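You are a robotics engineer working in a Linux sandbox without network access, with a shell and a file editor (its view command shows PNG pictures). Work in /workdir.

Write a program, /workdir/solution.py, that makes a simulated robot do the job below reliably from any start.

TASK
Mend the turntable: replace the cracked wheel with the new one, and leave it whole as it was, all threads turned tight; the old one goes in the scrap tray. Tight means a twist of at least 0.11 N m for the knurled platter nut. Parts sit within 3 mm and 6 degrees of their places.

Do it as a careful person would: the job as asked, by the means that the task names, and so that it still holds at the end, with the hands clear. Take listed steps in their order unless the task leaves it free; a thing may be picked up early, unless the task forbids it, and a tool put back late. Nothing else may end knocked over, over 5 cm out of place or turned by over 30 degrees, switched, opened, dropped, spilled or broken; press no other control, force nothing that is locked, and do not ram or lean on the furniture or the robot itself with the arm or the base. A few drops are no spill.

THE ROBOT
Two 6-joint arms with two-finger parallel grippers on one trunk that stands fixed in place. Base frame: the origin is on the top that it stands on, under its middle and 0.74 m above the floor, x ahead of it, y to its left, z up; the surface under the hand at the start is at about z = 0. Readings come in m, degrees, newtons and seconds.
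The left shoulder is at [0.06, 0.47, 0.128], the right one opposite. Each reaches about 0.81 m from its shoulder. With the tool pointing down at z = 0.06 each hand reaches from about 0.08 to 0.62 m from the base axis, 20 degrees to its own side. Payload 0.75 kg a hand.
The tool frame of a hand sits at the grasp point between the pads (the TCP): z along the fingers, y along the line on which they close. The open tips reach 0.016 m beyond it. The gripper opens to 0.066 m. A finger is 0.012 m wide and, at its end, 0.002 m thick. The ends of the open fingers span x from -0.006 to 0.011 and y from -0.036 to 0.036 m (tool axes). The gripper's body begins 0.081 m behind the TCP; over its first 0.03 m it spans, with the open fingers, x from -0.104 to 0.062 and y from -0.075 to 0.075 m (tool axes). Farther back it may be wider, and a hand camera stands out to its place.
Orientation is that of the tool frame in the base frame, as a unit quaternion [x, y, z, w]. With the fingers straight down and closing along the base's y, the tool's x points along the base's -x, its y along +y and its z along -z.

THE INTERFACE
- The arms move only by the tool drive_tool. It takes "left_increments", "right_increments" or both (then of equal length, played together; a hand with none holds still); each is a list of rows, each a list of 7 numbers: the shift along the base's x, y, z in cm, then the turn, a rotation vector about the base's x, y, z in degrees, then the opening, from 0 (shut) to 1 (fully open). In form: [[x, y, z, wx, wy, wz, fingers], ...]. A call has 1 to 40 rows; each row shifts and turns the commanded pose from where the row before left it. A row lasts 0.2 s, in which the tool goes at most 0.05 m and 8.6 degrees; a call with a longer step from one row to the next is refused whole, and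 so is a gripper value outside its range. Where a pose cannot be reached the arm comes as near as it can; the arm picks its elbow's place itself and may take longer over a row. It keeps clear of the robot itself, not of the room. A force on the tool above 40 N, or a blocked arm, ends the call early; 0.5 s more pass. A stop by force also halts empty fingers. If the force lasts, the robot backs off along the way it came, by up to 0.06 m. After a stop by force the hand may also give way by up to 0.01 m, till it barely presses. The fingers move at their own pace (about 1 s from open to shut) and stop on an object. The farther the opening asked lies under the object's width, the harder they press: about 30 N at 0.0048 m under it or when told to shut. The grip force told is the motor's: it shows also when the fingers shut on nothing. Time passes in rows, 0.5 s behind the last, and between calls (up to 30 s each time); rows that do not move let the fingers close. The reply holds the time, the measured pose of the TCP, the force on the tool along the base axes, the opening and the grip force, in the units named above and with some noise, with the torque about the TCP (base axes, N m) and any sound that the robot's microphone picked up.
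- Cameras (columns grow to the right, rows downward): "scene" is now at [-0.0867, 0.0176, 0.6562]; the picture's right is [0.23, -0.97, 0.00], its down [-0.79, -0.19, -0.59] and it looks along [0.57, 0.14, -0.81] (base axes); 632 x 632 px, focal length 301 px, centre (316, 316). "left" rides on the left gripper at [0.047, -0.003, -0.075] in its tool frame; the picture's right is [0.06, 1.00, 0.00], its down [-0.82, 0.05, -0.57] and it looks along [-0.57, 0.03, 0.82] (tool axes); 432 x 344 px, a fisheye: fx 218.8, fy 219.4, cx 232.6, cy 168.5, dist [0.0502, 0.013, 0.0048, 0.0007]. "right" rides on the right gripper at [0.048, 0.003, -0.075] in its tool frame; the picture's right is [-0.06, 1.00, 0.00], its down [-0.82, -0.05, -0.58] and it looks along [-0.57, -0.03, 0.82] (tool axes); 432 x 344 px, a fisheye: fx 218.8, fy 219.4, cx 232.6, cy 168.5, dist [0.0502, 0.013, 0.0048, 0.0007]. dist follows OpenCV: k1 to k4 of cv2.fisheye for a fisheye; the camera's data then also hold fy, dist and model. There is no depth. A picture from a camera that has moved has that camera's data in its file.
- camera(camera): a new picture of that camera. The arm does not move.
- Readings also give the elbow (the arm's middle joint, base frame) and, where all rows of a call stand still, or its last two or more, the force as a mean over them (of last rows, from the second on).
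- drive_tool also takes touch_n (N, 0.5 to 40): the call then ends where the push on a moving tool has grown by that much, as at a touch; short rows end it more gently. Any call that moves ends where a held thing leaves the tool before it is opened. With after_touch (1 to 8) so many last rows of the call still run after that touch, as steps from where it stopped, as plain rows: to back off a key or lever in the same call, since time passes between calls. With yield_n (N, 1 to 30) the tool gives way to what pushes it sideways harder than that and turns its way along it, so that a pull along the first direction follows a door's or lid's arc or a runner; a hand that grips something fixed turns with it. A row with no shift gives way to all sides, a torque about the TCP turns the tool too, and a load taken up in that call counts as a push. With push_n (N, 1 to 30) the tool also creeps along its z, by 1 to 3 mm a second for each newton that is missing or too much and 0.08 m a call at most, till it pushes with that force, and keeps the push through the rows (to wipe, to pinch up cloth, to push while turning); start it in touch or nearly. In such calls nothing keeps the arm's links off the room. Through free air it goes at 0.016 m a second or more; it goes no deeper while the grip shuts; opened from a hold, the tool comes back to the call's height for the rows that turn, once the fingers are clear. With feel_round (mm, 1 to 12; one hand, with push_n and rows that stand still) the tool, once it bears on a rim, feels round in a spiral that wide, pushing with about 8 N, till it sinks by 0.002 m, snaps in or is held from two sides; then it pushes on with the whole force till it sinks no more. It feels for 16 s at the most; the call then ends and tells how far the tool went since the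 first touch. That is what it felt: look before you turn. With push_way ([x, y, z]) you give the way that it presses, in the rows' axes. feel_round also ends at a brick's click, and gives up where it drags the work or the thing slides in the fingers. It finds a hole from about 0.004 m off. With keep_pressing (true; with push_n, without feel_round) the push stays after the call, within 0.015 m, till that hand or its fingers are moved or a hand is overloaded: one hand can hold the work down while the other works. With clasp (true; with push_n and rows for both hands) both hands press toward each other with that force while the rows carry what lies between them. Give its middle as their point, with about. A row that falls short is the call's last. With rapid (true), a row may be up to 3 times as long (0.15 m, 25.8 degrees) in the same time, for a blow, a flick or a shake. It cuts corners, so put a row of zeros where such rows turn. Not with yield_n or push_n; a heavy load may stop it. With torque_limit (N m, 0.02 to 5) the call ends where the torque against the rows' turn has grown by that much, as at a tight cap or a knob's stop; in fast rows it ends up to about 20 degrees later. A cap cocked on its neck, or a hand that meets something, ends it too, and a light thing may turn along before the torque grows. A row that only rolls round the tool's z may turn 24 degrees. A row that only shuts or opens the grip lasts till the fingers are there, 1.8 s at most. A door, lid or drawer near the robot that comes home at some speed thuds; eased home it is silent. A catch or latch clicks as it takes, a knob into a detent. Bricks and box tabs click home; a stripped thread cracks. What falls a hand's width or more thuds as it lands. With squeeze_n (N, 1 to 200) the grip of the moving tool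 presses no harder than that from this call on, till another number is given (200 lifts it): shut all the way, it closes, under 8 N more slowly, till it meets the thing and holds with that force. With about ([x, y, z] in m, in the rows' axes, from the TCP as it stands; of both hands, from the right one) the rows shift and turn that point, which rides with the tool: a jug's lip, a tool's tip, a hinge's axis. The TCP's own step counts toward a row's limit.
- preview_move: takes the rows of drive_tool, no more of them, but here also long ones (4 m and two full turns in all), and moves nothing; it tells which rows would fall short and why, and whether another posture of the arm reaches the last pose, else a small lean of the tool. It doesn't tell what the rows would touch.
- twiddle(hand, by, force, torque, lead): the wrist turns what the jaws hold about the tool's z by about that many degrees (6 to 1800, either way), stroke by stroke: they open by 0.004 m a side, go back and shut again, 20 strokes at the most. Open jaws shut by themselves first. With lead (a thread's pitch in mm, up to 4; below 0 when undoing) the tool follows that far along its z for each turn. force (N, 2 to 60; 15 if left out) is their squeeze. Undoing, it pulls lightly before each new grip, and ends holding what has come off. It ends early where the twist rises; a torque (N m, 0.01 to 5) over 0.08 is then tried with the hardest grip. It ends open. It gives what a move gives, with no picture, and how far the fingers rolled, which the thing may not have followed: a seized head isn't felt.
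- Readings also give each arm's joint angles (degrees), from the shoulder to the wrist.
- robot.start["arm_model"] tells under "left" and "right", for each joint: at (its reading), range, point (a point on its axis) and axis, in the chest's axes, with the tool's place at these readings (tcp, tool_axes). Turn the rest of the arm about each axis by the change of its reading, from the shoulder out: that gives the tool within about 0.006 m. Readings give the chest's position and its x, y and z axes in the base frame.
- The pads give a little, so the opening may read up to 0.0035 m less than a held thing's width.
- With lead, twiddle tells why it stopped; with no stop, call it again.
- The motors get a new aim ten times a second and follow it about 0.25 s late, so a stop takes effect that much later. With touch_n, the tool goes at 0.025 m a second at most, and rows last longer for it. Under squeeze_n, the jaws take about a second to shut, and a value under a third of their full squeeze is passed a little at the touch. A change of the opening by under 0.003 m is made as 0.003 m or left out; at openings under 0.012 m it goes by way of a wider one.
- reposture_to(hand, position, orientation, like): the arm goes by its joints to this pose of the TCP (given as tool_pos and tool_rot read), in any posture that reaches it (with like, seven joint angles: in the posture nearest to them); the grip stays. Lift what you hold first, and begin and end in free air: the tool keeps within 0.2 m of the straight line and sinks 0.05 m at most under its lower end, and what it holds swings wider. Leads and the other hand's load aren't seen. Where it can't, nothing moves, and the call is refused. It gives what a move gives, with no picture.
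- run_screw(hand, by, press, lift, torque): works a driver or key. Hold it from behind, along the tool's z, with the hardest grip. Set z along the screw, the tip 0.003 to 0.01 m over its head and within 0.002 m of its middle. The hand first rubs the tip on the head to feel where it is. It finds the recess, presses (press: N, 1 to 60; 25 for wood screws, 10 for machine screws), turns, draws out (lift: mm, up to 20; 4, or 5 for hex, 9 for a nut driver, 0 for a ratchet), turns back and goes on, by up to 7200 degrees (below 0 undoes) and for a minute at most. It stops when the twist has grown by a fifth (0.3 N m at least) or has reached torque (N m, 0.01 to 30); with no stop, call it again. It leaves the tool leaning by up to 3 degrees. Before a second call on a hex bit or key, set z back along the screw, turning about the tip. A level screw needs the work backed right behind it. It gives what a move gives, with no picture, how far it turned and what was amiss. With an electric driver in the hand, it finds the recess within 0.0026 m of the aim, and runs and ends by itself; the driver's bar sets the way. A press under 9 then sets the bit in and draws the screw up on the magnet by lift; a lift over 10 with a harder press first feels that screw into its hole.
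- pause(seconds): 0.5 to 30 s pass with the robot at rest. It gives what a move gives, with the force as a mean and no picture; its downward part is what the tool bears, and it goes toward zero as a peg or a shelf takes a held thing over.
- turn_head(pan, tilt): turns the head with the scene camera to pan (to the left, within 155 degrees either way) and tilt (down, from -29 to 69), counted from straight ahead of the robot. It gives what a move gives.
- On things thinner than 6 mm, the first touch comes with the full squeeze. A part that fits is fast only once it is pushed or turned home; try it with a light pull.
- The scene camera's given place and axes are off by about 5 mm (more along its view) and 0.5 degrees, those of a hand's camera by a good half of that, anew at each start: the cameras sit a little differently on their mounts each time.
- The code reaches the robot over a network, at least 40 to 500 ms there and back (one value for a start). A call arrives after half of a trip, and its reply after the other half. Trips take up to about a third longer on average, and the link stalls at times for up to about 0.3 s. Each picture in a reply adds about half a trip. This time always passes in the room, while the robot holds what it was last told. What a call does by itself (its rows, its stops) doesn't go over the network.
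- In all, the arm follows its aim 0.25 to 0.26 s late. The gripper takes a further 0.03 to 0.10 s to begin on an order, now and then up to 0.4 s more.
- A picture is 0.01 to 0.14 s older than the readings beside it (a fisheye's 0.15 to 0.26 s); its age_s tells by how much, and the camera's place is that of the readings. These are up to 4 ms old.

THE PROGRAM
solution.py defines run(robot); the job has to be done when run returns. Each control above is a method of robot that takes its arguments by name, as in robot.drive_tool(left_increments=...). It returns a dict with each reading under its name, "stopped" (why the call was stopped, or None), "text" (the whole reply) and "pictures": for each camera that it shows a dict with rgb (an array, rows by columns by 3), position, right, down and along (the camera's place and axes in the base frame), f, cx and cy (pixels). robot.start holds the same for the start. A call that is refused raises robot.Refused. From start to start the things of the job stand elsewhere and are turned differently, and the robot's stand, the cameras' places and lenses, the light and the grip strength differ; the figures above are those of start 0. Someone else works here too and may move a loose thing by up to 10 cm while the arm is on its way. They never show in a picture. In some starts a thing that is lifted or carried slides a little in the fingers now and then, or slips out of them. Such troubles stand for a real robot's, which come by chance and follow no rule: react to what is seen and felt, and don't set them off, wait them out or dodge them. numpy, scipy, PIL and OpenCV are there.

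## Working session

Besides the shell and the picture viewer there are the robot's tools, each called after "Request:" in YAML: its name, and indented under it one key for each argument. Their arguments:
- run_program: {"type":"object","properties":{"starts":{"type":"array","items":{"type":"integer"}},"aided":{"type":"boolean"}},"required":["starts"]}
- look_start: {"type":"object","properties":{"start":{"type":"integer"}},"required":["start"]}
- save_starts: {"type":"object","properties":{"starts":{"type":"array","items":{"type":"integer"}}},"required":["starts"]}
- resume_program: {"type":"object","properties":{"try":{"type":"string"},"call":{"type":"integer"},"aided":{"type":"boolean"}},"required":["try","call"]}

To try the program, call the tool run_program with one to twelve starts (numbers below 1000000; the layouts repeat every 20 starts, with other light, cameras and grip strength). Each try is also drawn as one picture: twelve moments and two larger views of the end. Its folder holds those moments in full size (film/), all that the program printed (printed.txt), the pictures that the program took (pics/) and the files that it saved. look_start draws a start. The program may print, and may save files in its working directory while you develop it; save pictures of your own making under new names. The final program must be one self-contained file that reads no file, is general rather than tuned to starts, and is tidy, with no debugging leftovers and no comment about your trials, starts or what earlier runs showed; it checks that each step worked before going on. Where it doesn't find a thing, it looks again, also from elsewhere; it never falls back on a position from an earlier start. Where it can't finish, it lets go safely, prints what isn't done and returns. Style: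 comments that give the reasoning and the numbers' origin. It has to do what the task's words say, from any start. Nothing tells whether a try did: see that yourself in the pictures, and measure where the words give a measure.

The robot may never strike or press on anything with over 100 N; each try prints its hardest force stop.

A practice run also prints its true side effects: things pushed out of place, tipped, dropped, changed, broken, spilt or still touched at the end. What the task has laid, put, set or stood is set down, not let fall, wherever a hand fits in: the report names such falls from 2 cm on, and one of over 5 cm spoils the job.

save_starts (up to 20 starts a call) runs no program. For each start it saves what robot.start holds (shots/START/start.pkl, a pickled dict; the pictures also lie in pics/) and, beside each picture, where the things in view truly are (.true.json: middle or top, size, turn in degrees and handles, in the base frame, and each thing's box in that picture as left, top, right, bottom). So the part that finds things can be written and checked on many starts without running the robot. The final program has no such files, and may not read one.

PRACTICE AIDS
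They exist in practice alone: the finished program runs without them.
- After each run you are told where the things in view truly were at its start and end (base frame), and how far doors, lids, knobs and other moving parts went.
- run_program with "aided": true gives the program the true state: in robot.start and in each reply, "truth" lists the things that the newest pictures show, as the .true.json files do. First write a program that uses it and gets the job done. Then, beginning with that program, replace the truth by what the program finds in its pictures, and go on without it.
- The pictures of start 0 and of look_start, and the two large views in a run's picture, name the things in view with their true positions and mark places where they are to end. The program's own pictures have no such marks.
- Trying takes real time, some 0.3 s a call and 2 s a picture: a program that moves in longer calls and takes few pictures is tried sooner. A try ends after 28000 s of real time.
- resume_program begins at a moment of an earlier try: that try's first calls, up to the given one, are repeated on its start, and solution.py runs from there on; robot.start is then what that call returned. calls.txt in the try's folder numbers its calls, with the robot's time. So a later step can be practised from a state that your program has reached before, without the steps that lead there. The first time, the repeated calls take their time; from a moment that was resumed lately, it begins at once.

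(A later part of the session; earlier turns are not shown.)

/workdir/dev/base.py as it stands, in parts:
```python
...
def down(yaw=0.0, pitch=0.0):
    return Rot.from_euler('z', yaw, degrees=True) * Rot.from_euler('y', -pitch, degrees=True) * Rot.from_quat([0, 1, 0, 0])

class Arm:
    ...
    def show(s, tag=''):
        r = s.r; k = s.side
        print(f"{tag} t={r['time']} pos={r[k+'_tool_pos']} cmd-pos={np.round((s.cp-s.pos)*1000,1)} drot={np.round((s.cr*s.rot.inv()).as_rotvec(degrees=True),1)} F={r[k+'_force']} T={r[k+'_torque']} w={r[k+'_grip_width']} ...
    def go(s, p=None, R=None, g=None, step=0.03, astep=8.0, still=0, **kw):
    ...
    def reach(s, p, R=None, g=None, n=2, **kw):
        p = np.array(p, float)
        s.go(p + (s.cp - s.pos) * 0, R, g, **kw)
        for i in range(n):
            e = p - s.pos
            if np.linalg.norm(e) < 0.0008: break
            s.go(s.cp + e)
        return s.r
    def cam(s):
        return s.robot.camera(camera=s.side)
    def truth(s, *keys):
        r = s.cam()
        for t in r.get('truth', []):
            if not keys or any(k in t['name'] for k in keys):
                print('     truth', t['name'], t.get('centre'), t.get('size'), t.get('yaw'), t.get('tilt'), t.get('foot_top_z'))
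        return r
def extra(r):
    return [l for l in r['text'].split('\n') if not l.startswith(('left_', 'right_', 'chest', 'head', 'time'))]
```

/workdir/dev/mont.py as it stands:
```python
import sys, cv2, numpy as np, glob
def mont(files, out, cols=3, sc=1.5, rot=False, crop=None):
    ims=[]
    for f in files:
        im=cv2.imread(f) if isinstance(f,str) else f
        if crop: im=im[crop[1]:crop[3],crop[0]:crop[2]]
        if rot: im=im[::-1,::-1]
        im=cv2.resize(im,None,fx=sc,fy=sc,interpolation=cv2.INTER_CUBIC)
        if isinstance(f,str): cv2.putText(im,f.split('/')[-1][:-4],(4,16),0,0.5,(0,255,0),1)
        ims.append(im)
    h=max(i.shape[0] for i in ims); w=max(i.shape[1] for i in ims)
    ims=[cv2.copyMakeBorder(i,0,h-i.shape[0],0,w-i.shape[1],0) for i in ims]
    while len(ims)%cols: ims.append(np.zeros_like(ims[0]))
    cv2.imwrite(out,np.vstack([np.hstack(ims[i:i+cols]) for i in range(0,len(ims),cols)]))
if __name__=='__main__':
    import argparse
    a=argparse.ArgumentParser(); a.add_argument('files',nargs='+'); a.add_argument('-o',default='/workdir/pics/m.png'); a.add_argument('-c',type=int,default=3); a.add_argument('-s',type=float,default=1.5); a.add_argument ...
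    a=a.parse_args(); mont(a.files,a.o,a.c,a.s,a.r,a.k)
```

```bash
cd /workdir; sed 's/ q=.*stop/ stop/' runs/004_start0/printed.txt | cut -c1-200 | head -62 | grep -v "truth \(scrap\|service\|new\|turnt\)"; P=runs/004_start0/pics; ls $P/*.png | xargs -n1 basename | tr '\n' ' '; python3 dev/mont.py $(ls $P/*_left.png | tail -n 2) -c 2 -s 2.2
```

```text
a t=323.7 pos=[0.2399, 0.2107, 0.181] cmd-pos=[ 0.4  0.2 -0.4] drot=[-0.1 -0.1  0. ] F=[0.5, 0.0, -4.2] T=[0.04, -0.05, 0.01] w=0.0399 gf=0.1 stop=None
a t=329.4 pos=[0.2391, 0.2107, 0.1867] cmd-pos=[ 1.2  0.2 -6.1] drot=[-1.5 -1.9 -0.2] F=[-3.5, 5.0, -3.7] T=[-0.22, -0.06, 0.01] w=0.0399 gf=0.1 stop=None
a t=333.7 pos=[0.2374, 0.2051, 0.1496] cmd-pos=[ 2.5  3.  -9.5] drot=[ 0.5 -0.  -0.1] F=[-0.9, -0.7, 2.0] T=[0.18, 0.2, 0.05] w=0.0399 gf=0.0 stop=None
a t=336.2 pos=[0.2374, 0.2047, 0.1271] cmd-pos=[  0.1   2.4 -10.4] drot=[ 0.5 -0.  -0.1] F=[1.1, -1.1, 3.3] T=[0.11, 0.18, 0.04] w=0.0399 gf=0.1 stop=None
     truth knurled platter nut [0.24, 0.206, 0.119] [0.024, 0.024, 0.014] -103.0 0 [0.112, 0.126]
shut t=338.3 pos=[0.2391, 0.206, 0.1259] cmd-pos=[-1.6  1.1 -9.2] drot=[ 0.3  0.2 -0.1] F=[1.6, 0.3, 2.0] T=[0.05, 0.09, 0.02] w=0.0231 gf=17.2 stop=None
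pull t=339.4 pos=[0.239, 0.2062, 0.1259] cmd-pos=[-1.5  0.9 -5.2] drot=[ 0.2  0.3 -0.1] F=[1.7, 1.7, -1.7] T=[-0.26, -0.11, -0.02] w=0.0231 gf=17.0 stop=None
["left joints allow a turn about the tool's z of: [170.0, -170.0]"]
     truth knurled platter nut [0.24, 0.206, 0.119] [0.024, 0.024, 0.014] -105.0 0 [0.112, 0.126]
pull t=340.8 pos=[0.2389, 0.2064, 0.1282] cmd-pos=[-1.4  0.7 -3.5] drot=[-0.1  0.2 -0.1] F=[3.4, -1.7, -5.6] T=[-0.21, -0.15, 0.02] w=0.0231 gf=17.3 stop=None
["left joints allow a turn about the tool's z of: [170.0, -170.0]"]
     truth knurled platter nut [0.239, 0.207, 0.121] [0.024, 0.024, 0.014] -105.0 0 [0.114, 0.128]
pull t=342.4 pos=[0.2364, 0.2075, 0.1301] cmd-pos=[ 1.1 -0.4 -1.4] drot=[-0.9 -0.4  0.1] F=[-0.3, 0.7, -4.4] T=[-0.11, -0.18, -0.02] w=0.0231 gf=16.9 stop=None
["left joints allow a turn about the tool's z of: [170.0, -170.0]"]
     truth knurled platter nut [0.237, 0.208, 0.123] [0.024, 0.024, 0.014] -105.0 1 [0.116, 0.13]
up t=344.1 pos=[0.2364, 0.2062, 0.1781] cmd-pos=[1.1 0.9 0.6] drot=[-0.9 -0.5  0.1] F=[0.8, 0.2, -5.4] T=[-0.13, -0.17, 0.0] w=0.0231 gf=17.0 stop=None
     truth knurled platter nut [0.237, 0.206, 0.171] [0.024, 0.024, 0.014] -105.0 1 [0.164, 0.178]
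up t=347.1 pos=[0.3964, 0.3589, 0.1838] cmd-pos=[ 3.6  1.1 -3.8] drot=[ 0.2 -0.5  0.1] F=[-6.7, 2.6, -3.4] T=[-0.02, -0.21, -0.03] w=0.0231 gf=17.1 stop=None
     truth knurled platter nut [0.396, 0.359, 0.177] [0.024, 0.024, 0.014] -105.0 1 [0.17, 0.184]
up t=349.4 pos=[0.3992, 0.3574, 0.0504] cmd-pos=[  0.8   2.6 -10.4] drot=[0.4 0.  0.2] F=[0.9, -0.5, 2.1] T=[0.15, 0.17, -0.03] w=0.0231 gf=17.6 stop=None
     truth knurled platter nut [0.399, 0.358, 0.043] [0.024, 0.024, 0.014] -105.0 1 [0.036, 0.05]
touch t=352.7 pos=[0.3992, 0.3573, 0.0203] cmd-pos=[  0.8   2.7 -10.3] drot=[0.4 0.  0.2] F=[1.3, -1.5, 3.9] T=[0.1, 0.17, -0.05] w=0.0231 gf=17.5 stop=None
["left joints allow a turn about the tool's z of: [130.0, -210.0]"]
     truth knurled platter nut [0.399, 0.358, 0.013] [0.024, 0.024, 0.014] -105.0 1 [0.006, 0.021]
open t=354.4 pos=[0.3987, 0.3576, 0.0192] cmd-pos=[ 1.3  2.4 -9.2] drot=[0.6 0.1 0.4] F=[2.9, -0.7, 3.1] T=[0.14, 0.19, -0.01] w=0.0391 gf=0.1 stop=None
up t=355.6 pos=[0.3944, 0.3591, 0.0585] cmd-pos=[5.6 0.9 1.5] drot=[ 0.2 -1.1  0.4] F=[-0.4, -0.6, -4.8] T=[0.02, -0.18, -0.03] w=0.0391 gf=0.1 stop=None
     truth knurled platter nut [0.399, 0.358, 0.007] [0.024, 0.024, 0.014] -106.0 0 [0.0, 0.014]
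a t=362.4 pos=[0.2385, 0.2049, 0.1689] cmd-pos=[ 1.3  4.3 -9.7] drot=[0.5 0.1 0.2] F=[1.0, -1.0, 3.2] T=[0.15, 0.17, 0.03] w=0.0591 gf=0.0 stop=None
     truth platter [0.24, 0.206, 0.084] [0.172, 0.172, 0.043] -43.0 0 [0.062, 0.105]
     truth knurled platter nut [0.399, 0.358, 0.007] [0.024, 0.024, 0.014] -106.0 0 [0.0, 0.014]
a t=367.3 pos=[0.2376, 0.2054, 0.1038] cmd-pos=[ 2.   3.9 -9.5] drot=[0.6 0.1 0.2] F=[0.3, -1.9, 3.1] T=[0.16, 0.19, 0.01] w=0.0591 gf=0.2 stop=None
     truth platter [0.24, 0.206, 0.084] [0.172, 0.172, 0.043] -43.0 0 [0.062, 0.105]
     truth knurled platter nut [0.399, 0.358, 0.007] [0.024, 0.024, 0.014] -106.0 0 [0.0, 0.014]
shut t=369.2 pos=[0.2387, 0.2063, 0.1026] cmd-pos=[ 0.9  3.  -8.3] drot=[0.3 0.1 0.2] F=[0.8, -1.4, 4.4] T=[0.01, 0.18, -0.01] w=0.0362 gf=29.5 stop=None
pull t=371.2 pos=[0.2388, 0.2068, 0.1128] cmd-pos=[0.8 2.5 1.5] drot=[-0.4 -0.3  0.1] F=[5.0, -7.1, -11.3] T=[-0.32, -0.2, 0.02] w=0.0362 gf=30.6 stop=None
["left joints allow a turn about the tool's z of: [170.0, -170.0]"]
     truth platter [0.24, 0.207, 0.094] [0.172, 0.172, 0.043] -43.0 1 [0.071, 0.117]
     truth knurled platter nut [0.399, 0.358, 0.007] [0.024, 0.024, 0.014] -106.0 0 [0.0, 0.014]
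pull t=373.7 pos=[0.2381, 0.2085, 0.171] cmd-pos=[1.5 0.8 3.3] drot=[-1.1 -0.7  0.1] F=[0.0, -0.1, -7.0] T=[-0.16, -0.11, -0.02] w=0.0362 gf=29.5 stop=None
["left joints allow a turn about the tool's z of: [170.0, -170.0]"]
     truth platter [0.239, 0.208, 0.152] [0.172, 0.172, 0.043] -43.0 1 [0.128, 0.177]
     truth knurled platter nut [0.399, 0.358, 0.007] [0.024, 0.024, 0.014] -106.0 0 [0.0, 0.014]
up t=377.9 pos=[0.3554, 0.5167, 0.1856] cmd-pos=[ 4.6  3.3 -5.6] drot=[ 0.1 -0.5  0.4] F=[-5.9, 0.3, -6.5] T=[0.11, -0.18, -0.02] w=0.0362 gf=30.0 stop=None
     truth platter [0.355, 0.517, 0.168] [0.172, 0.172, 0.043] 18.0 0 [0.145, 0.19]
up t=380.1 pos=[0.3569, 0.5165, 0.0805] cmd-pos=[  3.1   3.5 -10.5] drot=[0.2 0.  0.5] F=[0.9, -0.4, 1.1] T=[0.03, 0.22, -0.05] w=0.0362 gf=29.7 stop=None
     truth platter [0.357, 0.517, 0.062] [0.172, 0.172, 0.043] 18.0 0 [0.04, 0.083]
     truth knurled platter nut [0.399, 0.358, 0.007] [0.024, 0.024, 0.014] -106.0 0 [0.0, 0.014]
touch t=384.2 pos=[0.3579, 0.5167, 0.0402] cmd-pos=[  2.1   3.3 -10.2] drot=[0.2 0.  0.5] F=[0.4, 0.2, 2.2] T=[0.07, 0.26, -0.06] w=0.0362 gf=30.1 stop=None
["left joints allow a turn about the tool's z of: [170.0, -180.0]"]
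     truth platter [0.358, 0.517, 0.022] [0.172, 0.172, 0.043] 18.0 0 [0.0, 0.044]
     truth knurled platter nut [0.399, 0.358, 0.007] [0.024, 0.024, 0.014] -106.0 0 [0.0, 0.014]
open t=386.9 pos=[0.3576, 0.5167, 0.0402] cmd-pos=[  2.4   3.3 -10.2] drot=[0.2 0.  0.5] F=[2.3, 0.3, 0.3] T=[-0.07, 0.18, 0.02] w=0.066 gf=0.1 stop=None
up t=388.4 pos=[0.3533, 0.5159, 0.0995] cmd-pos=[6.7 4.1 0.5] drot=[ 0.4 -0.8  0.5] F=[-0.5, 1.3, -4.7] T=[-0.01, -0.16, -0.01] w=0.066 gf=0.1 stop=None
     truth platter [0.358, 0.517, 0.022] [0.172, 0.172, 0.043] 18.0 0 [0.0, 0.043]
     truth knurled platter nut [0.399, 0.358, 0.007] [0.024, 0.024, 0.014] -106.0 0 [0.0, 0.014]
a t=395.8 pos=[0.2381, 0.2049, 0.1978] cmd-pos=[ 2.   5.5 -7.4] drot=[-0.3 -0.2 -0.1] F=[2.4, -4.4, 2.9] T=[0.2, 0.17, 0.0] w=0.066 gf=0.1 stop=None
037_left.png 041_left.png 043_left.png 045_left.png 047_left.png 049_left.png 051_left.png 053_left.png 056_left.png 062_left.png 066_left.png 069_left.png 071_left.png 072_scene.png 074_left.png 076_left.png 078_left.png 081_left.png 087_left.png 091_left.png 092_scene.png 
```

View /workdir/pics/m.png

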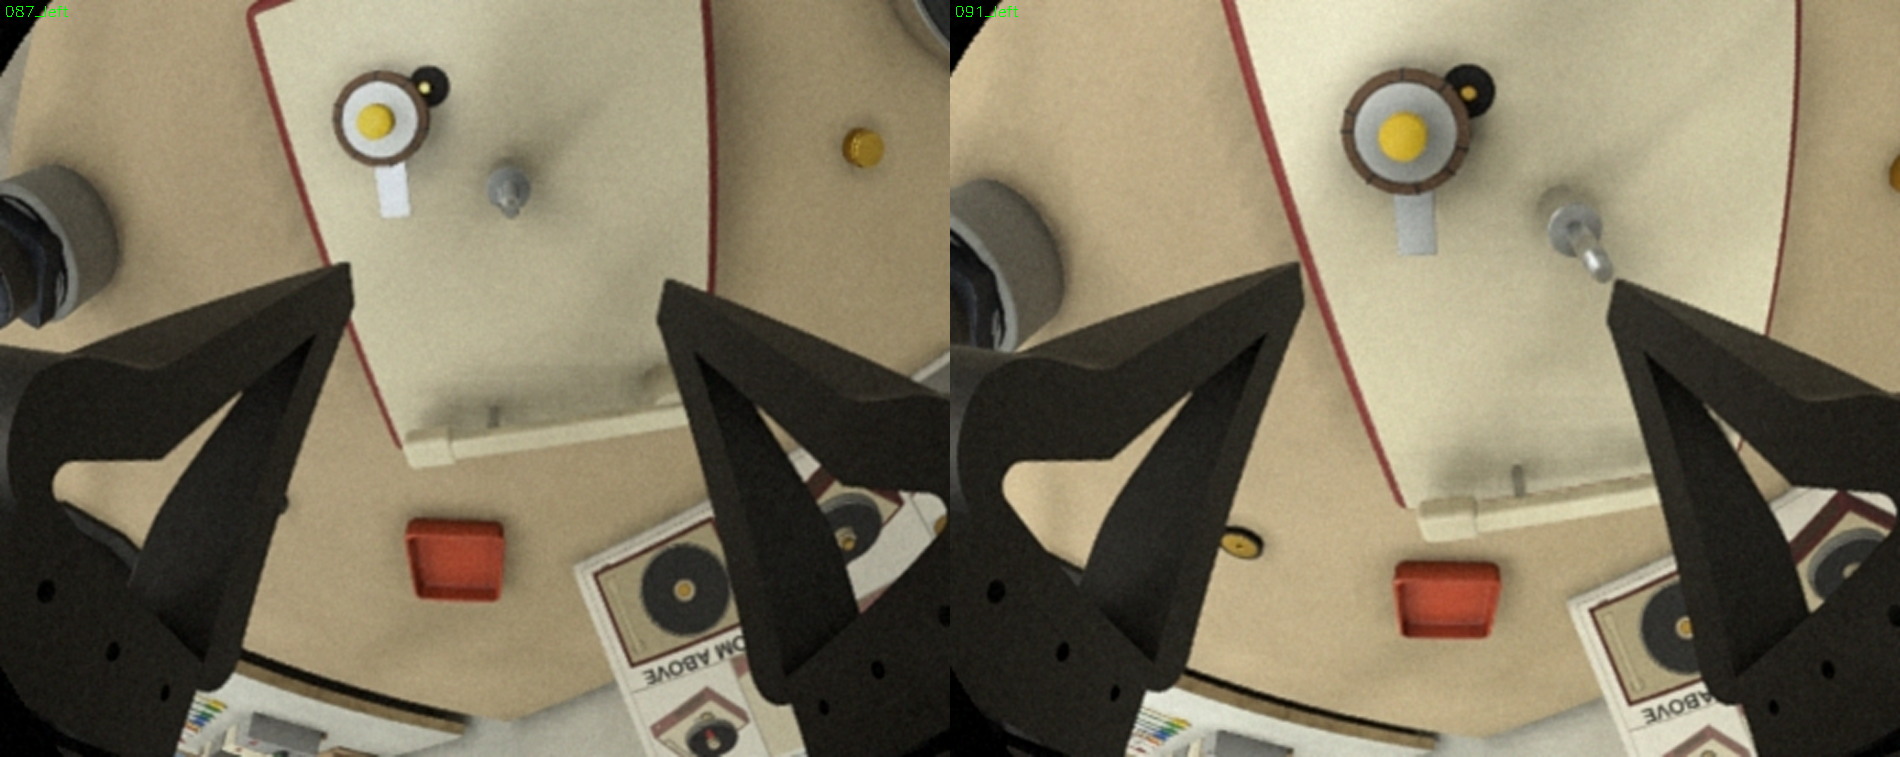

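```bash
cd /workdir; tail -3 runs/004_start0/calls.txt; cat dev/base.py > solution.py; cat >> solution.py <<'EOF'

def run(robot):
    L = Arm(robot, 'left')
    c = np.array([0.238, 0.205, 0])
    w = np.array([0.1795, 0.1965, 0])
    Z = np.array([0, 0, 1.0])
    Y = -43
    L.g = 1.0
    L.go(w + Z * 0.16, down(Y)); L.show('a'); L.cam()
    L.go(w + Z * 0.16, down(Y + 60)); L.show('a'); L.cam()
    L.go(w + Z * 0.16, down(Y - 80)); L.show('a'); L.cam()
    L.go(w + Z * 0.16, down(Y))
    L.reach(w + Z * 0.11, g=0.45); L.show('a'); L.cam()
    L.reach(w + Z * 0.0875, step=0.01); L.show('a'); L.truth('cap')
    L.go(g=0.0, squeeze_n=200); L.show('shut'); L.truth('cap')
    for i in range(7):
        L.go(L.cp + Z * 0.004, step=0.002); L.show('pull'); print(extra(L.r)[1:])
        if i % 2: L.truth('cap', 'crack', 'case')
    L.go(L.cp + Z * 0.05); L.show('up'); L.truth('cap')
    if L.r['left_grip_width'] < 0.005: return
    R = Arm(robot, 'right')
    def showoff():
        L.go([0.3, 0.05, 0.2], down(-90, 70)); L.show('show'); L.truth('cap', 'crack')
        R.cam()
        L.go([0.3, 0.2, 0.2], down(-30)); 
    R.go([0.3, -0.05, 0.2], down(90, 45)); R.show('R')
    showoff()
    p = np.array([0.36, 0.38, 0])
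    L.go(p + Z * 0.18, down(-20)); L.go(p + Z * 0.04); L.show('up'); L.truth('cap')
    L.reach(p + Z * 0.018, step=0.005); L.show('touch'); L.truth('cap')
    L.go(g=0.6); L.show('open')
    L.go(L.cp + Z * 0.05); L.show('up'); L.truth('cap')
    L.go(p + Z * 0.18)
    L.go(w + Z * 0.18, down(Y), g=0.8)
    L.reach(w + Z * 0.11); L.show('a'); L.cam()
    L.reach(w + Z * 0.078, step=0.01); L.show('a'); L.truth('crack')
    L.go(g=0.0, squeeze_n=15); L.show('shut'); L.truth('crack')
    for i in range(5):
        L.go(L.cp + Z * 0.005, step=0.002); L.show('pull'); print(extra(L.r)[1:])
        if i % 2: L.truth('cap', 'crack', 'case')
    L.go(L.cp + Z * 0.08); L.show('up'); L.truth('crack')
    showoff()
    p = np.array([0.28, 0.0, 0])
    R.go([0.3, -0.3, 0.25], down(0, 0)); R.show('R')
    L.go(p + Z * 0.18, down(-60)); L.go(p + Z * 0.04); L.show('up'); L.truth('crack')
    L.reach(p + Z * 0.017, step=0.005); L.show('touch'); L.truth('crack')
    L.go(g=0.9); L.show('open')
    L.go(L.cp + Z * 0.05); L.show('up'); L.truth('crack')
    L.go(p + Z * 0.18, g=1.0)
    L.go(w + Z * 0.16, down(Y)); L.show('a'); L.cam()
    L.go(w + Z * 0.12, down(Y)); L.show('a'); L.cam()
    L.go(w + Z * 0.09, down(Y)); L.show('a'); L.cam()
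    L.go(w + Z * 0.10, down(Y, 30)); L.show('a'); L.cam()
    L.go(w + Z * 0.16, down(Y))
    L.go(w + Z * 0.16, down(Y - 80)); L.show('a'); L.cam()
    L.go(w + Z * 0.16, down(Y + 60)); L.show('a'); L.cam()
    L.go(c + Z * 0.16, down(Y)); L.show('a'); L.cam()
    L.go(c + Z * 0.15, down(Y, 30)); L.show('a'); L.cam()
    L.go(c + Z * 0.2, down(Y)); L.show('a')
    robot.camera(camera='scene')
EOF
```

```text
80 399.6 s drive_tool
81 399.9 s camera
82 400.3 s camera
```

Request:
resume_program:
  try: "runs/004_start0"
  call: 80
  aided: true

```text
start 0: the program ran to its end; ended at 543 s after 100 calls; force stops 4, the hardest at 54 N; side effects: none; picture: runs/005_start0/film.png
truly, at the start (base frame, m): turntable case middle [0.259, 0.189, 0.057], turned -43.0 degrees; new wheel middle [0.234, -0.153, 0.004], turned 145.0 degrees; platter middle [0.24, 0.206, 0.084], turned -43.0 degrees; knurled platter nut middle [0.24, 0.206, 0.113], turned -43.0 degrees; scrap tray top [0.419, -0.113, 0.004], turned -56.0 degrees; scrap tray middle [0.419, -0.113, 0.011], turned -56.0 degrees; service leaflet middle [0.666, 0.122, 0.133], turned -104.0 degrees
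truly, at the end (base frame, m): turntable case middle [0.281, 0.144, 0.057], turned -29.0 degrees; new wheel middle [0.234, -0.153, 0.004], turned 145.0 degrees; platter middle [0.358, 0.518, 0.022], turned 18.0 degrees; wheel cap middle [0.204, 0.134, 0.074], turned -29.0 degrees; knurled platter nut middle [0.399, 0.358, 0.007], turned -106.0 degrees; cracked wheel middle [0.204, 0.134, 0.065], turned -29.0 degrees; scrap tray top [0.419, -0.113, 0.004], turned -56.0 degrees; scrap tray middle [0.419, -0.113, 0.011], turned -56.0 degrees
 measured one
     truth cracked wheel [0.204, 0.134, 0.065] [0.04, 0.04, 0.008] -29.0 0 [0.061, 0.069]
open t=512.8 pos=[0.2039, 0.0741, 0.075] cmd-pos=[ 239.6 -256.4 -174. ] drot=[-29.4  -5.1 -14.1] F=[-1.1, 1.5, -0.2] T=[0.2, 0.02, 0.02] w=0.0598 gf=0.0 q=[70.6, 37.8, 0.0, 67.7, -1.3, 104.3, 25.0] stop=None
up t=514.0 pos=[0.2031, 0.0767, 0.1141] cmd-pos=[ 240.4 -259.  -163.1] drot=[-30.3  -5.1 -14.6] F=[-0.8, 0.0, -4.3] T=[-0.19, 0.0, 0.01] w=0.0598 gf=0.0 q=[70.6, 36.0, 0.0, 63.5, -1.3, 111.2, 25.4] stop=None
     truth cracked wheel [0.204, 0.134, 0.065] [0.04, 0.04, 0.008] -29.0 0 [0.061, 0.069]
a t=519.6 pos=[-0.0093, 0.3963, 0.2713] cmd-pos=[ 188.8 -199.8 -111.3] drot=[-25.7 -12.1 -14.5] F=[0.7, -2.5, 2.9] T=[0.18, -0.12, -0.06] w=0.0658 gf=0.0 q=[96.7, -38.8, 0.0, 119.6, 20.5, 120.2, 75.5] stop=None
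a t=521.3 pos=[-0.0113, 0.3972, 0.2305] cmd-pos=[ 190.8 -200.7 -110.5] drot=[-26.  -12.5 -14.5] F=[0.7, -2.8, 3.7] T=[0.2, 0.05, -0.08] w=0.0658 gf=0.0 q=[97.2, -39.6, 0.0, 128.0, 19.7, 113.1, 73.3] stop=None
a t=522.9 pos=[-0.0115, 0.3975, 0.2013] cmd-pos=[ 191.  -201.  -111.3] drot=[-25.8 -12.4 -14.4] F=[-0.5, -3.8, 3.1] T=[0.2, 0.07, -0.06] w=0.0658 gf=0.1 q=[97.2, -39.6, 0.0, 133.5, 19.0, 107.7, 71.3] stop=None
a t=525.1 pos=[-0.009, 0.4, 0.2059] cmd-pos=[ 188.5 -203.5 -105.9] drot=[-20.2 -17.6 -17.8] F=[1.6, 0.0, -2.7] T=[0.13, -0.04, -0.01] w=0.0658 gf=0.2 q=[137.5, -45.9, 0.0, 131.3, -1.5, 102.3, 110.6] stop=None
a t=530.3 pos=[-0.0089, 0.3983, 0.267] cmd-pos=[ 188.4 -201.8 -107. ] drot=[-17.6  23.1 -14.8] F=[0.9, 2.0, -3.4] T=[-0.01, 0.08, -0.01] w=0.0658 gf=0.0 q=[134.5, -30.9, 0.0, 116.0, -0.3, 123.9, 26.4] stop=None
a t=535.2 pos=[-0.0095, 0.3984, 0.2699] cmd-pos=[ 189.  -201.9 -109.9] drot=[ -2.1 -27.9 -14.3] F=[-0.1, -0.2, 3.3] T=[0.23, -0.04, -0.09] w=0.0658 gf=0.2 q=[70.1, -55.2, 0.0, 126.1, 29.6, 114.7, 112.9] stop=None
a t=538.2 pos=[0.0437, 0.4061, 0.2662] cmd-pos=[ 194.3 -201.1 -106.2] drot=[-25.3 -13.5 -18.4] F=[-0.7, 2.7, -3.8] T=[-0.15, 0.0, 0.03] w=0.0658 gf=0.1 q=[73.3, -40.7, 0.0, 121.7, 12.1, 125.4, 53.9] stop=None
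a t=540.3 pos=[0.0445, 0.4051, 0.2589] cmd-pos=[ 193.5 -200.1 -108.9] drot=[-17.9 -20.5 -20.3] F=[-1.3, -0.8, 3.9] T=[0.24, -0.03, 0.0] w=0.0658 gf=0.0 q=[113.1, -52.9, 0.0, 123.1, -3.5, 113.5, 88.3] stop=None
a t=542.2 pos=[0.0446, 0.4047, 0.289] cmd-pos=[ 193.4 -199.7  -89. ] drot=[-18.1  -7.7 -18.8] F=[0.5, 1.5, -5.3] T=[-0.14, -0.08, 0.04] w=0.0658 gf=0.2 q=[80.4, -43.4, 0.0, 115.8, 9.2, 125.3, 60.5] stop=None
```

```bash
cd /workdir; ls runs; sed 's/ q=.*stop/ stop/' runs/005_start0/printed.txt | cut -c1-230 | grep -v "^\[\]" | head -60
```

```text
002_start0
003_start0
004_start0
005_start0
a t=400.8 pos=[0.1837, 0.194, 0.1554] cmd-pos=[-4.2  2.5  4.6] drot=[-0.3 -0.   0.1] F=[3.4, -5.6, -0.3] T=[-0.23, 0.0, 0.02] w=0.066 gf=0.1 stop=None
a t=403.7 pos=[0.1805, 0.197, 0.1547] cmd-pos=[-1.  -0.5  5.3] drot=[-1.4 -0.1 -0. ] F=[1.9, -2.6, -0.4] T=[0.11, 0.09, -0.01] w=0.066 gf=0.1 stop=None
a t=408.6 pos=[0.1802, 0.1966, 0.1551] cmd-pos=[-0.7 -0.1  4.9] drot=[-0.9 -0.6 -0.3] F=[0.6, -0.7, -2.1] T=[-0.21, -0.13, -0.01] w=0.066 gf=0.0 stop=None
a t=415.4 pos=[0.1796, 0.1966, 0.1095] cmd-pos=[-2.1 -0.1 -0.8] drot=[0.  0.1 0.1] F=[0.5, -1.1, 3.4] T=[0.27, 0.02, -0.03] w=0.03 gf=0.1 stop=None
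a t=419.4 pos=[0.1797, 0.1973, 0.0864] cmd-pos=[-1.  -0.7  0.6] drot=[-0.1  0.   0.1] F=[0.6, -0.4, 1.7] T=[0.06, -0.06, -0.04] w=0.03 gf=0.2 stop=None
     truth wheel cap [0.181, 0.197, 0.074] [0.014, 0.014, 0.01] -43.0 0 [0.07, 0.079]
shut t=421.4 pos=[0.18, 0.1975, 0.0863] cmd-pos=[-1.3 -0.9  0.7] drot=[-0.2  0.1  0.1] F=[0.9, -1.1, 3.5] T=[0.16, 0.05, -0.04] w=0.013 gf=29.9 stop=None
     truth wheel cap [0.181, 0.197, 0.074] [0.014, 0.014, 0.01] -43.0 1 [0.069, 0.079]
pull t=423.3 pos=[0.18, 0.1976, 0.0863] cmd-pos=[-1.3 -1.   4.7] drot=[-0.2  0.1  0.1] F=[1.2, -1.3, -6.1] T=[-0.27, -0.15, 0.01] w=0.013 gf=30.5 stop=None
pull t=424.7 pos=[0.1803, 0.2012, 0.0864] cmd-pos=[-1.6 -4.6  8.6] drot=[-1.1 -0.2 -0.4] F=[2.6, 0.6, -14.9] T=[-0.34, -0.02, 0.05] w=0.013 gf=30.1 stop=None
     truth turntable case [0.259, 0.192, 0.057] [0.26, 0.2, 0.114] -44.0 0 [0.0, 0.114]
     truth wheel cap [0.181, 0.201, 0.074] [0.014, 0.014, 0.01] -44.0 1 [0.069, 0.079]
     truth cracked wheel [0.182, 0.202, 0.065] [0.04, 0.04, 0.008] -45.0 0 [0.061, 0.069]
pull t=426.6 pos=[0.1807, 0.2036, 0.0866] cmd-pos=[-2.  -7.  12.4] drot=[-1.7 -0.5 -0.3] F=[1.9, 0.6, -16.2] T=[-0.28, -0.07, 0.05] w=0.013 gf=29.8 stop=None
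pull t=428.0 pos=[0.1811, 0.2051, 0.0872] cmd-pos=[-2.4 -8.5 15.8] drot=[-2.2 -0.6 -0.5] F=[2.6, 2.5, -20.2] T=[-0.3, -0.02, 0.1] w=0.013 gf=29.6 stop=None
     truth turntable case [0.259, 0.194, 0.058] [0.26, 0.2, 0.114] -45.0 0 [0.0, 0.116]
     truth wheel cap [0.182, 0.205, 0.075] [0.014, 0.014, 0.01] -46.0 1 [0.07, 0.08]
     truth cracked wheel [0.182, 0.206, 0.066] [0.04, 0.04, 0.008] -46.0 0 [0.062, 0.07]
pull t=429.9 pos=[0.1815, 0.2048, 0.0902] cmd-pos=[-2.8 -8.2 16.8] drot=[-2.4 -0.7 -0.5] F=[2.8, 1.3, -22.4] T=[-0.32, -0.05, 0.06] w=0.013 gf=30.1 stop=None
pull t=431.4 pos=[0.1818, 0.2052, 0.0922] cmd-pos=[-3.1 -8.6 18.8] drot=[-2.8 -0.9 -0.5] F=[4.2, -0.9, -22.3] T=[-0.29, 0.01, 0.07] w=0.013 gf=30.1 stop=None
     truth turntable case [0.26, 0.194, 0.061] [0.26, 0.2, 0.114] -45.0 2 [0.0, 0.122]
     truth wheel cap [0.183, 0.205, 0.08] [0.014, 0.014, 0.01] -45.0 2 [0.075, 0.085]
     truth cracked wheel [0.183, 0.206, 0.07] [0.04, 0.04, 0.008] -46.0 2 [0.066, 0.075]
pull t=433.3 pos=[0.1812, 0.2059, 0.0936] cmd-pos=[-2.5 -9.3 21.4] drot=[-3.1 -1.1 -0.2] F=[4.7, -2.9, -24.2] T=[-0.22, -0.05, -0.06] w=0.013 gf=29.9 stop=None
up t=434.7 pos=[0.182, 0.2043, 0.1417] cmd-pos=[-3.3 -7.7 23.3] drot=[-3.5 -1.2 -0.1] F=[3.9, -2.6, -24.0] T=[-0.2, -0.04, -0.01] w=0.013 gf=30.7 stop=None
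     truth wheel cap [0.183, 0.204, 0.127] [0.014, 0.014, 0.01] -48.0 16 [0.12, 0.133]
R t=439.1 pos=[0.3012, -0.0547, 0.1961] cmd-pos=[-1.2  4.7  3.9] drot=[ 0.4 -0.8  0. ] F=[-4.9, -5.2, -1.9] T=[0.01, -0.14, -0.11] w=0.066 gf=0.1 stop=None
show t=442.1 pos=[0.2563, 0.1035, 0.187] cmd-pos=[ 43.7 -53.5  13. ] drot=[-24.2 -10.6 -14.6] F=[-0.3, 0.6, 0.1] T=[0.01, 0.02, -0.01] w=0.0 gf=22.9 stopped in row 8 (left hand): the held thing left the tool; the commanded pose is
     truth wheel cap [0.202, 0.136, 0.074] [0.014, 0.014, 0.01] -30.0 0 [0.07, 0.079]
     truth cracked wheel [0.202, 0.136, 0.065] [0.04, 0.04, 0.008] -29.0 0 [0.061, 0.069]
up t=450.3 pos=[0.3162, 0.4299, 0.0349] cmd-pos=[ 43.8 -49.9   5.1] drot=[-17.4 -18.6 -14.6] F=[1.0, -0.7, 2.8] T=[0.02, 0.21, 0.05] w=0.0 gf=24.1 stop=None
     truth wheel cap [0.202, 0.136, 0.074] [0.014, 0.014, 0.01] -30.0 0 [0.07, 0.079]
touch t=455.3 pos=[0.3508, 0.386, 0.0185] cmd-pos=[ 87.7 -94.3   5. ] drot=[-20.  -22.6 -15.5] F=[-5.4, 2.2, 0.3] T=[-0.05, -0.19, -0.05] w=0.0 gf=23.2 stop=None
     truth wheel cap [0.202, 0.136, 0.074] [0.014, 0.014, 0.01] -30.0 0 [0.07, 0.079]
open t=457.9 pos=[0.3527, 0.3925, 0.0206] cmd-pos=[  85.8 -100.8    2.9] drot=[-20.2 -22.9 -15.7] F=[-1.8, 4.1, 8.2] T=[-0.19, -0.11, 0.01] w=0.0389 gf=0.2 stop=None
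up t=459.2 pos=[0.3518, 0.3864, 0.0592] cmd-pos=[ 86.7 -94.7  14.3] drot=[-20.9 -23.5 -15.8] F=[-0.5, 0.6, -4.6] T=[-0.04, -0.18, -0.04] w=0.04 gf=0.1 stop=None
     truth wheel cap [0.202, 0.136, 0.074] [0.014, 0.014, 0.01] -30.0 0 [0.07, 0.079]
a t=468.7 pos=[0.1796, 0.1957, 0.1103] cmd-pos=[ 87.1 -94.5   6.2] drot=[-27.5 -12.7 -15.9] F=[-3.3, 5.5, -1.1] T=[-0.22, 0.0, 0.06] w=0.0529 gf=0.2 stop=None
a t=475.7 pos=[0.1748, 0.193, 0.0797] cmd-pos=[ 97.4 -95.2   3.1] drot=[-28.5 -13.9 -13.1] F=[-12.3, 13.0, 4.9] T=[-0.1, 0.11, -0.29] w=0.0526 gf=0.0 stop=None
     truth cracked wheel [0.204, 0.134, 0.065] [0.04, 0.04, 0.008] -29.0 0 [0.061, 0.069]
shut t=479.2 pos=[0.1863, 0.1921, 0.0783] cmd-pos=[ 85.9 -94.3   4.5] drot=[-27.8 -12.8 -15.8] F=[-1.7, 4.2, -0.4] T=[0.09, 0.1, 0.06] w=0.0 gf=23.3 stop=None
     truth cracked wheel [0.204, 0.134, 0.065] [0.04, 0.04, 0.008] -29.0 0 [0.061, 0.069]
pull t=481.1 pos=[0.1863, 0.1923, 0.0796] cmd-pos=[ 85.9 -94.5   8.2] drot=[-28.  -12.9 -15.7] F=[-2.5, 3.6, -2.9] T=[-0.23, -0.05, 0.02] w=0.0 gf=22.8 stop=None
['stops so far: 1, the hardest at 50 N']
pull t=482.6 pos=[0.1861, 0.1927, 0.0823] cmd-pos=[ 86.1 -94.9  10.5] drot=[-28.4 -13.1 -15.7] F=[-1.5, 1.3, -3.7] T=[-0.24, -0.04, 0.05] w=0.0 gf=23.7 stop=None
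['stops so far: 1, the hardest at 50 N']
     truth turntable case [0.281, 0.144, 0.057] [0.26, 0.2, 0.114] -29.0 0 [0.0, 0.114]
     truth wheel cap [0.204, 0.134, 0.074] [0.014, 0.014, 0.01] -29.0 0 [0.07, 0.079]
     truth cracked wheel [0.204, 0.134, 0.065] [0.04, 0.04, 0.008] -29.0 0 [0.061, 0.069]
pull t=484.5 pos=[0.1861, 0.1927, 0.0856] cmd-pos=[ 86.1 -94.9  12.2] drot=[-28.5 -13.  -15.8] F=[0.1, -1.2, -3.9] T=[-0.21, -0.08, 0.03] w=0.0 gf=22.6 stop=None
['stops so far: 1, the hardest at 50 N']
pull t=485.9 pos=[0.1864, 0.1924, 0.0903] cmd-pos=[ 85.8 -94.6  12.5] drot=[-28.5 -13.  -15.7] F=[-0.1, 0.4, -4.2] T=[-0.23, -0.07, 0.03] w=0.0 gf=23.2 stop=None
['stops so far: 1, the hardest at 50 N']
     truth turntable case [0.281, 0.144, 0.057] [0.26, 0.2, 0.114] -29.0 0 [0.0, 0.114]
     truth wheel cap [0.204, 0.134, 0.074] [0.014, 0.014, 0.01] -29.0 0 [0.07, 0.079]
     truth cracked wheel [0.204, 0.134, 0.065] [0.04, 0.04, 0.008] -29.0 0 [0.061, 0.069]
pull t=487.8 pos=[0.1865, 0.1933, 0.0958] cmd-pos=[ 85.7 -95.5  12. ] drot=[-28.7 -13.1 -15.8] F=[0.0, 0.2, -5.0] T=[-0.22, -0.07, 0.01] w=0.0 gf=22.6 stop=None
['stops so far: 1, the hardest at 50 N']
up t=489.3 pos=[0.1886, 0.1919, 0.1774] cmd-pos=[ 83.6 -94.1  10.4] drot=[-28.7 -12.8 -15.7] F=[0.2, -0.2, -3.3] T=[-0.12, -0.12, -0.01] w=0.0 gf=22.9 stop=None
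     truth cracked wheel [0.204, 0.134, 0.065] [0.04, 0.04, 0.008] -29.0 0 [0.061, 0.069]
```

```bash
cd /workdir; P=runs/005_start0/pics; ls $P/*.png | xargs -n1 basename | tr '\n' ' '; python3 dev/mont.py $(ls $P/*_left.png | head -n 9) -c 3 -s 1.3
```

```text
095_left.png 097_left.png 099_left.png 104_left.png 108_left.png 111_left.png 114_left.png 117_left.png 120_left.png 123_left.png 127_left.png 128_right.png 132_left.png 136_left.png 139_left.png 146_left.png 150_left.png 152_left.png 155_left.png 158_left.png 161_left.png 164_left.png 165_right.png 170_left.png 174_left.png 177_left.png 181_left.png 183_left.png 185_left.png 187_left.png 190_left.png 192_left.png 194_left.png 196_left.png 198_scene.png 
```

View /workdir/pics/m.png

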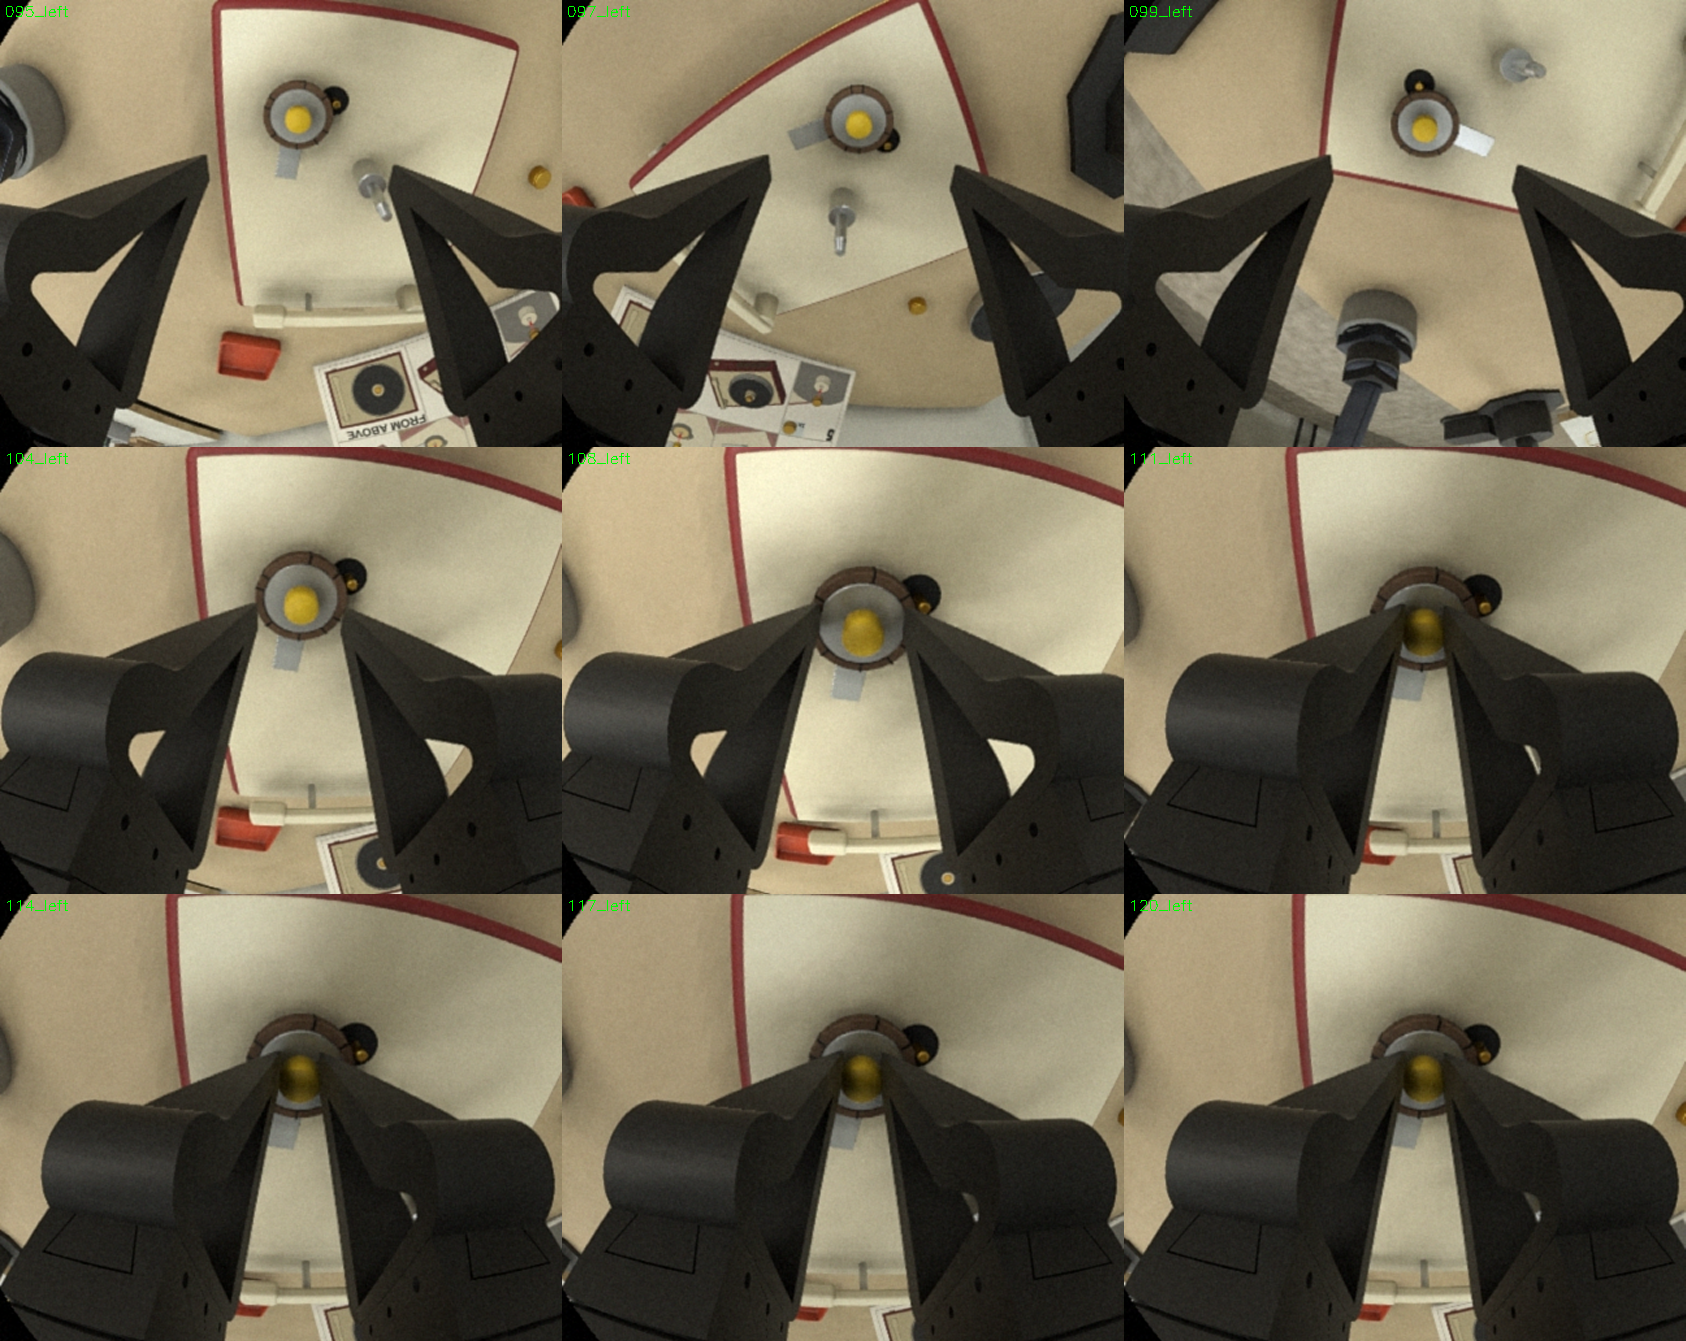

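```bash
cd /workdir; cat > /tmp/a.py <<'EOF'
import sys; sys.path.insert(0,'/workdir/dev')
import cv2
from mont import mont
def c(f,x,y,w=130,h=110): return cv2.imread('/workdir/runs/'+f+'.png')[y:y+h,x:x+w]
mont([c('005_start0/pics/097_left',160,55,130,150),c('005_start0/pics/108_left',170,70,130,150),c('005_start0/pics/099_left',200,20,130,150),
      c('004_start0/pics/062_left',170,50,130,150),c('004_start0/pics/066_left',170,50,130,150),c('004_start0/pics/053_left',170,50,130,150)],'/workdir/pics/m.png',3,4.4)
EOF
python3 /tmp/a.py
```

```text
(no output)
```

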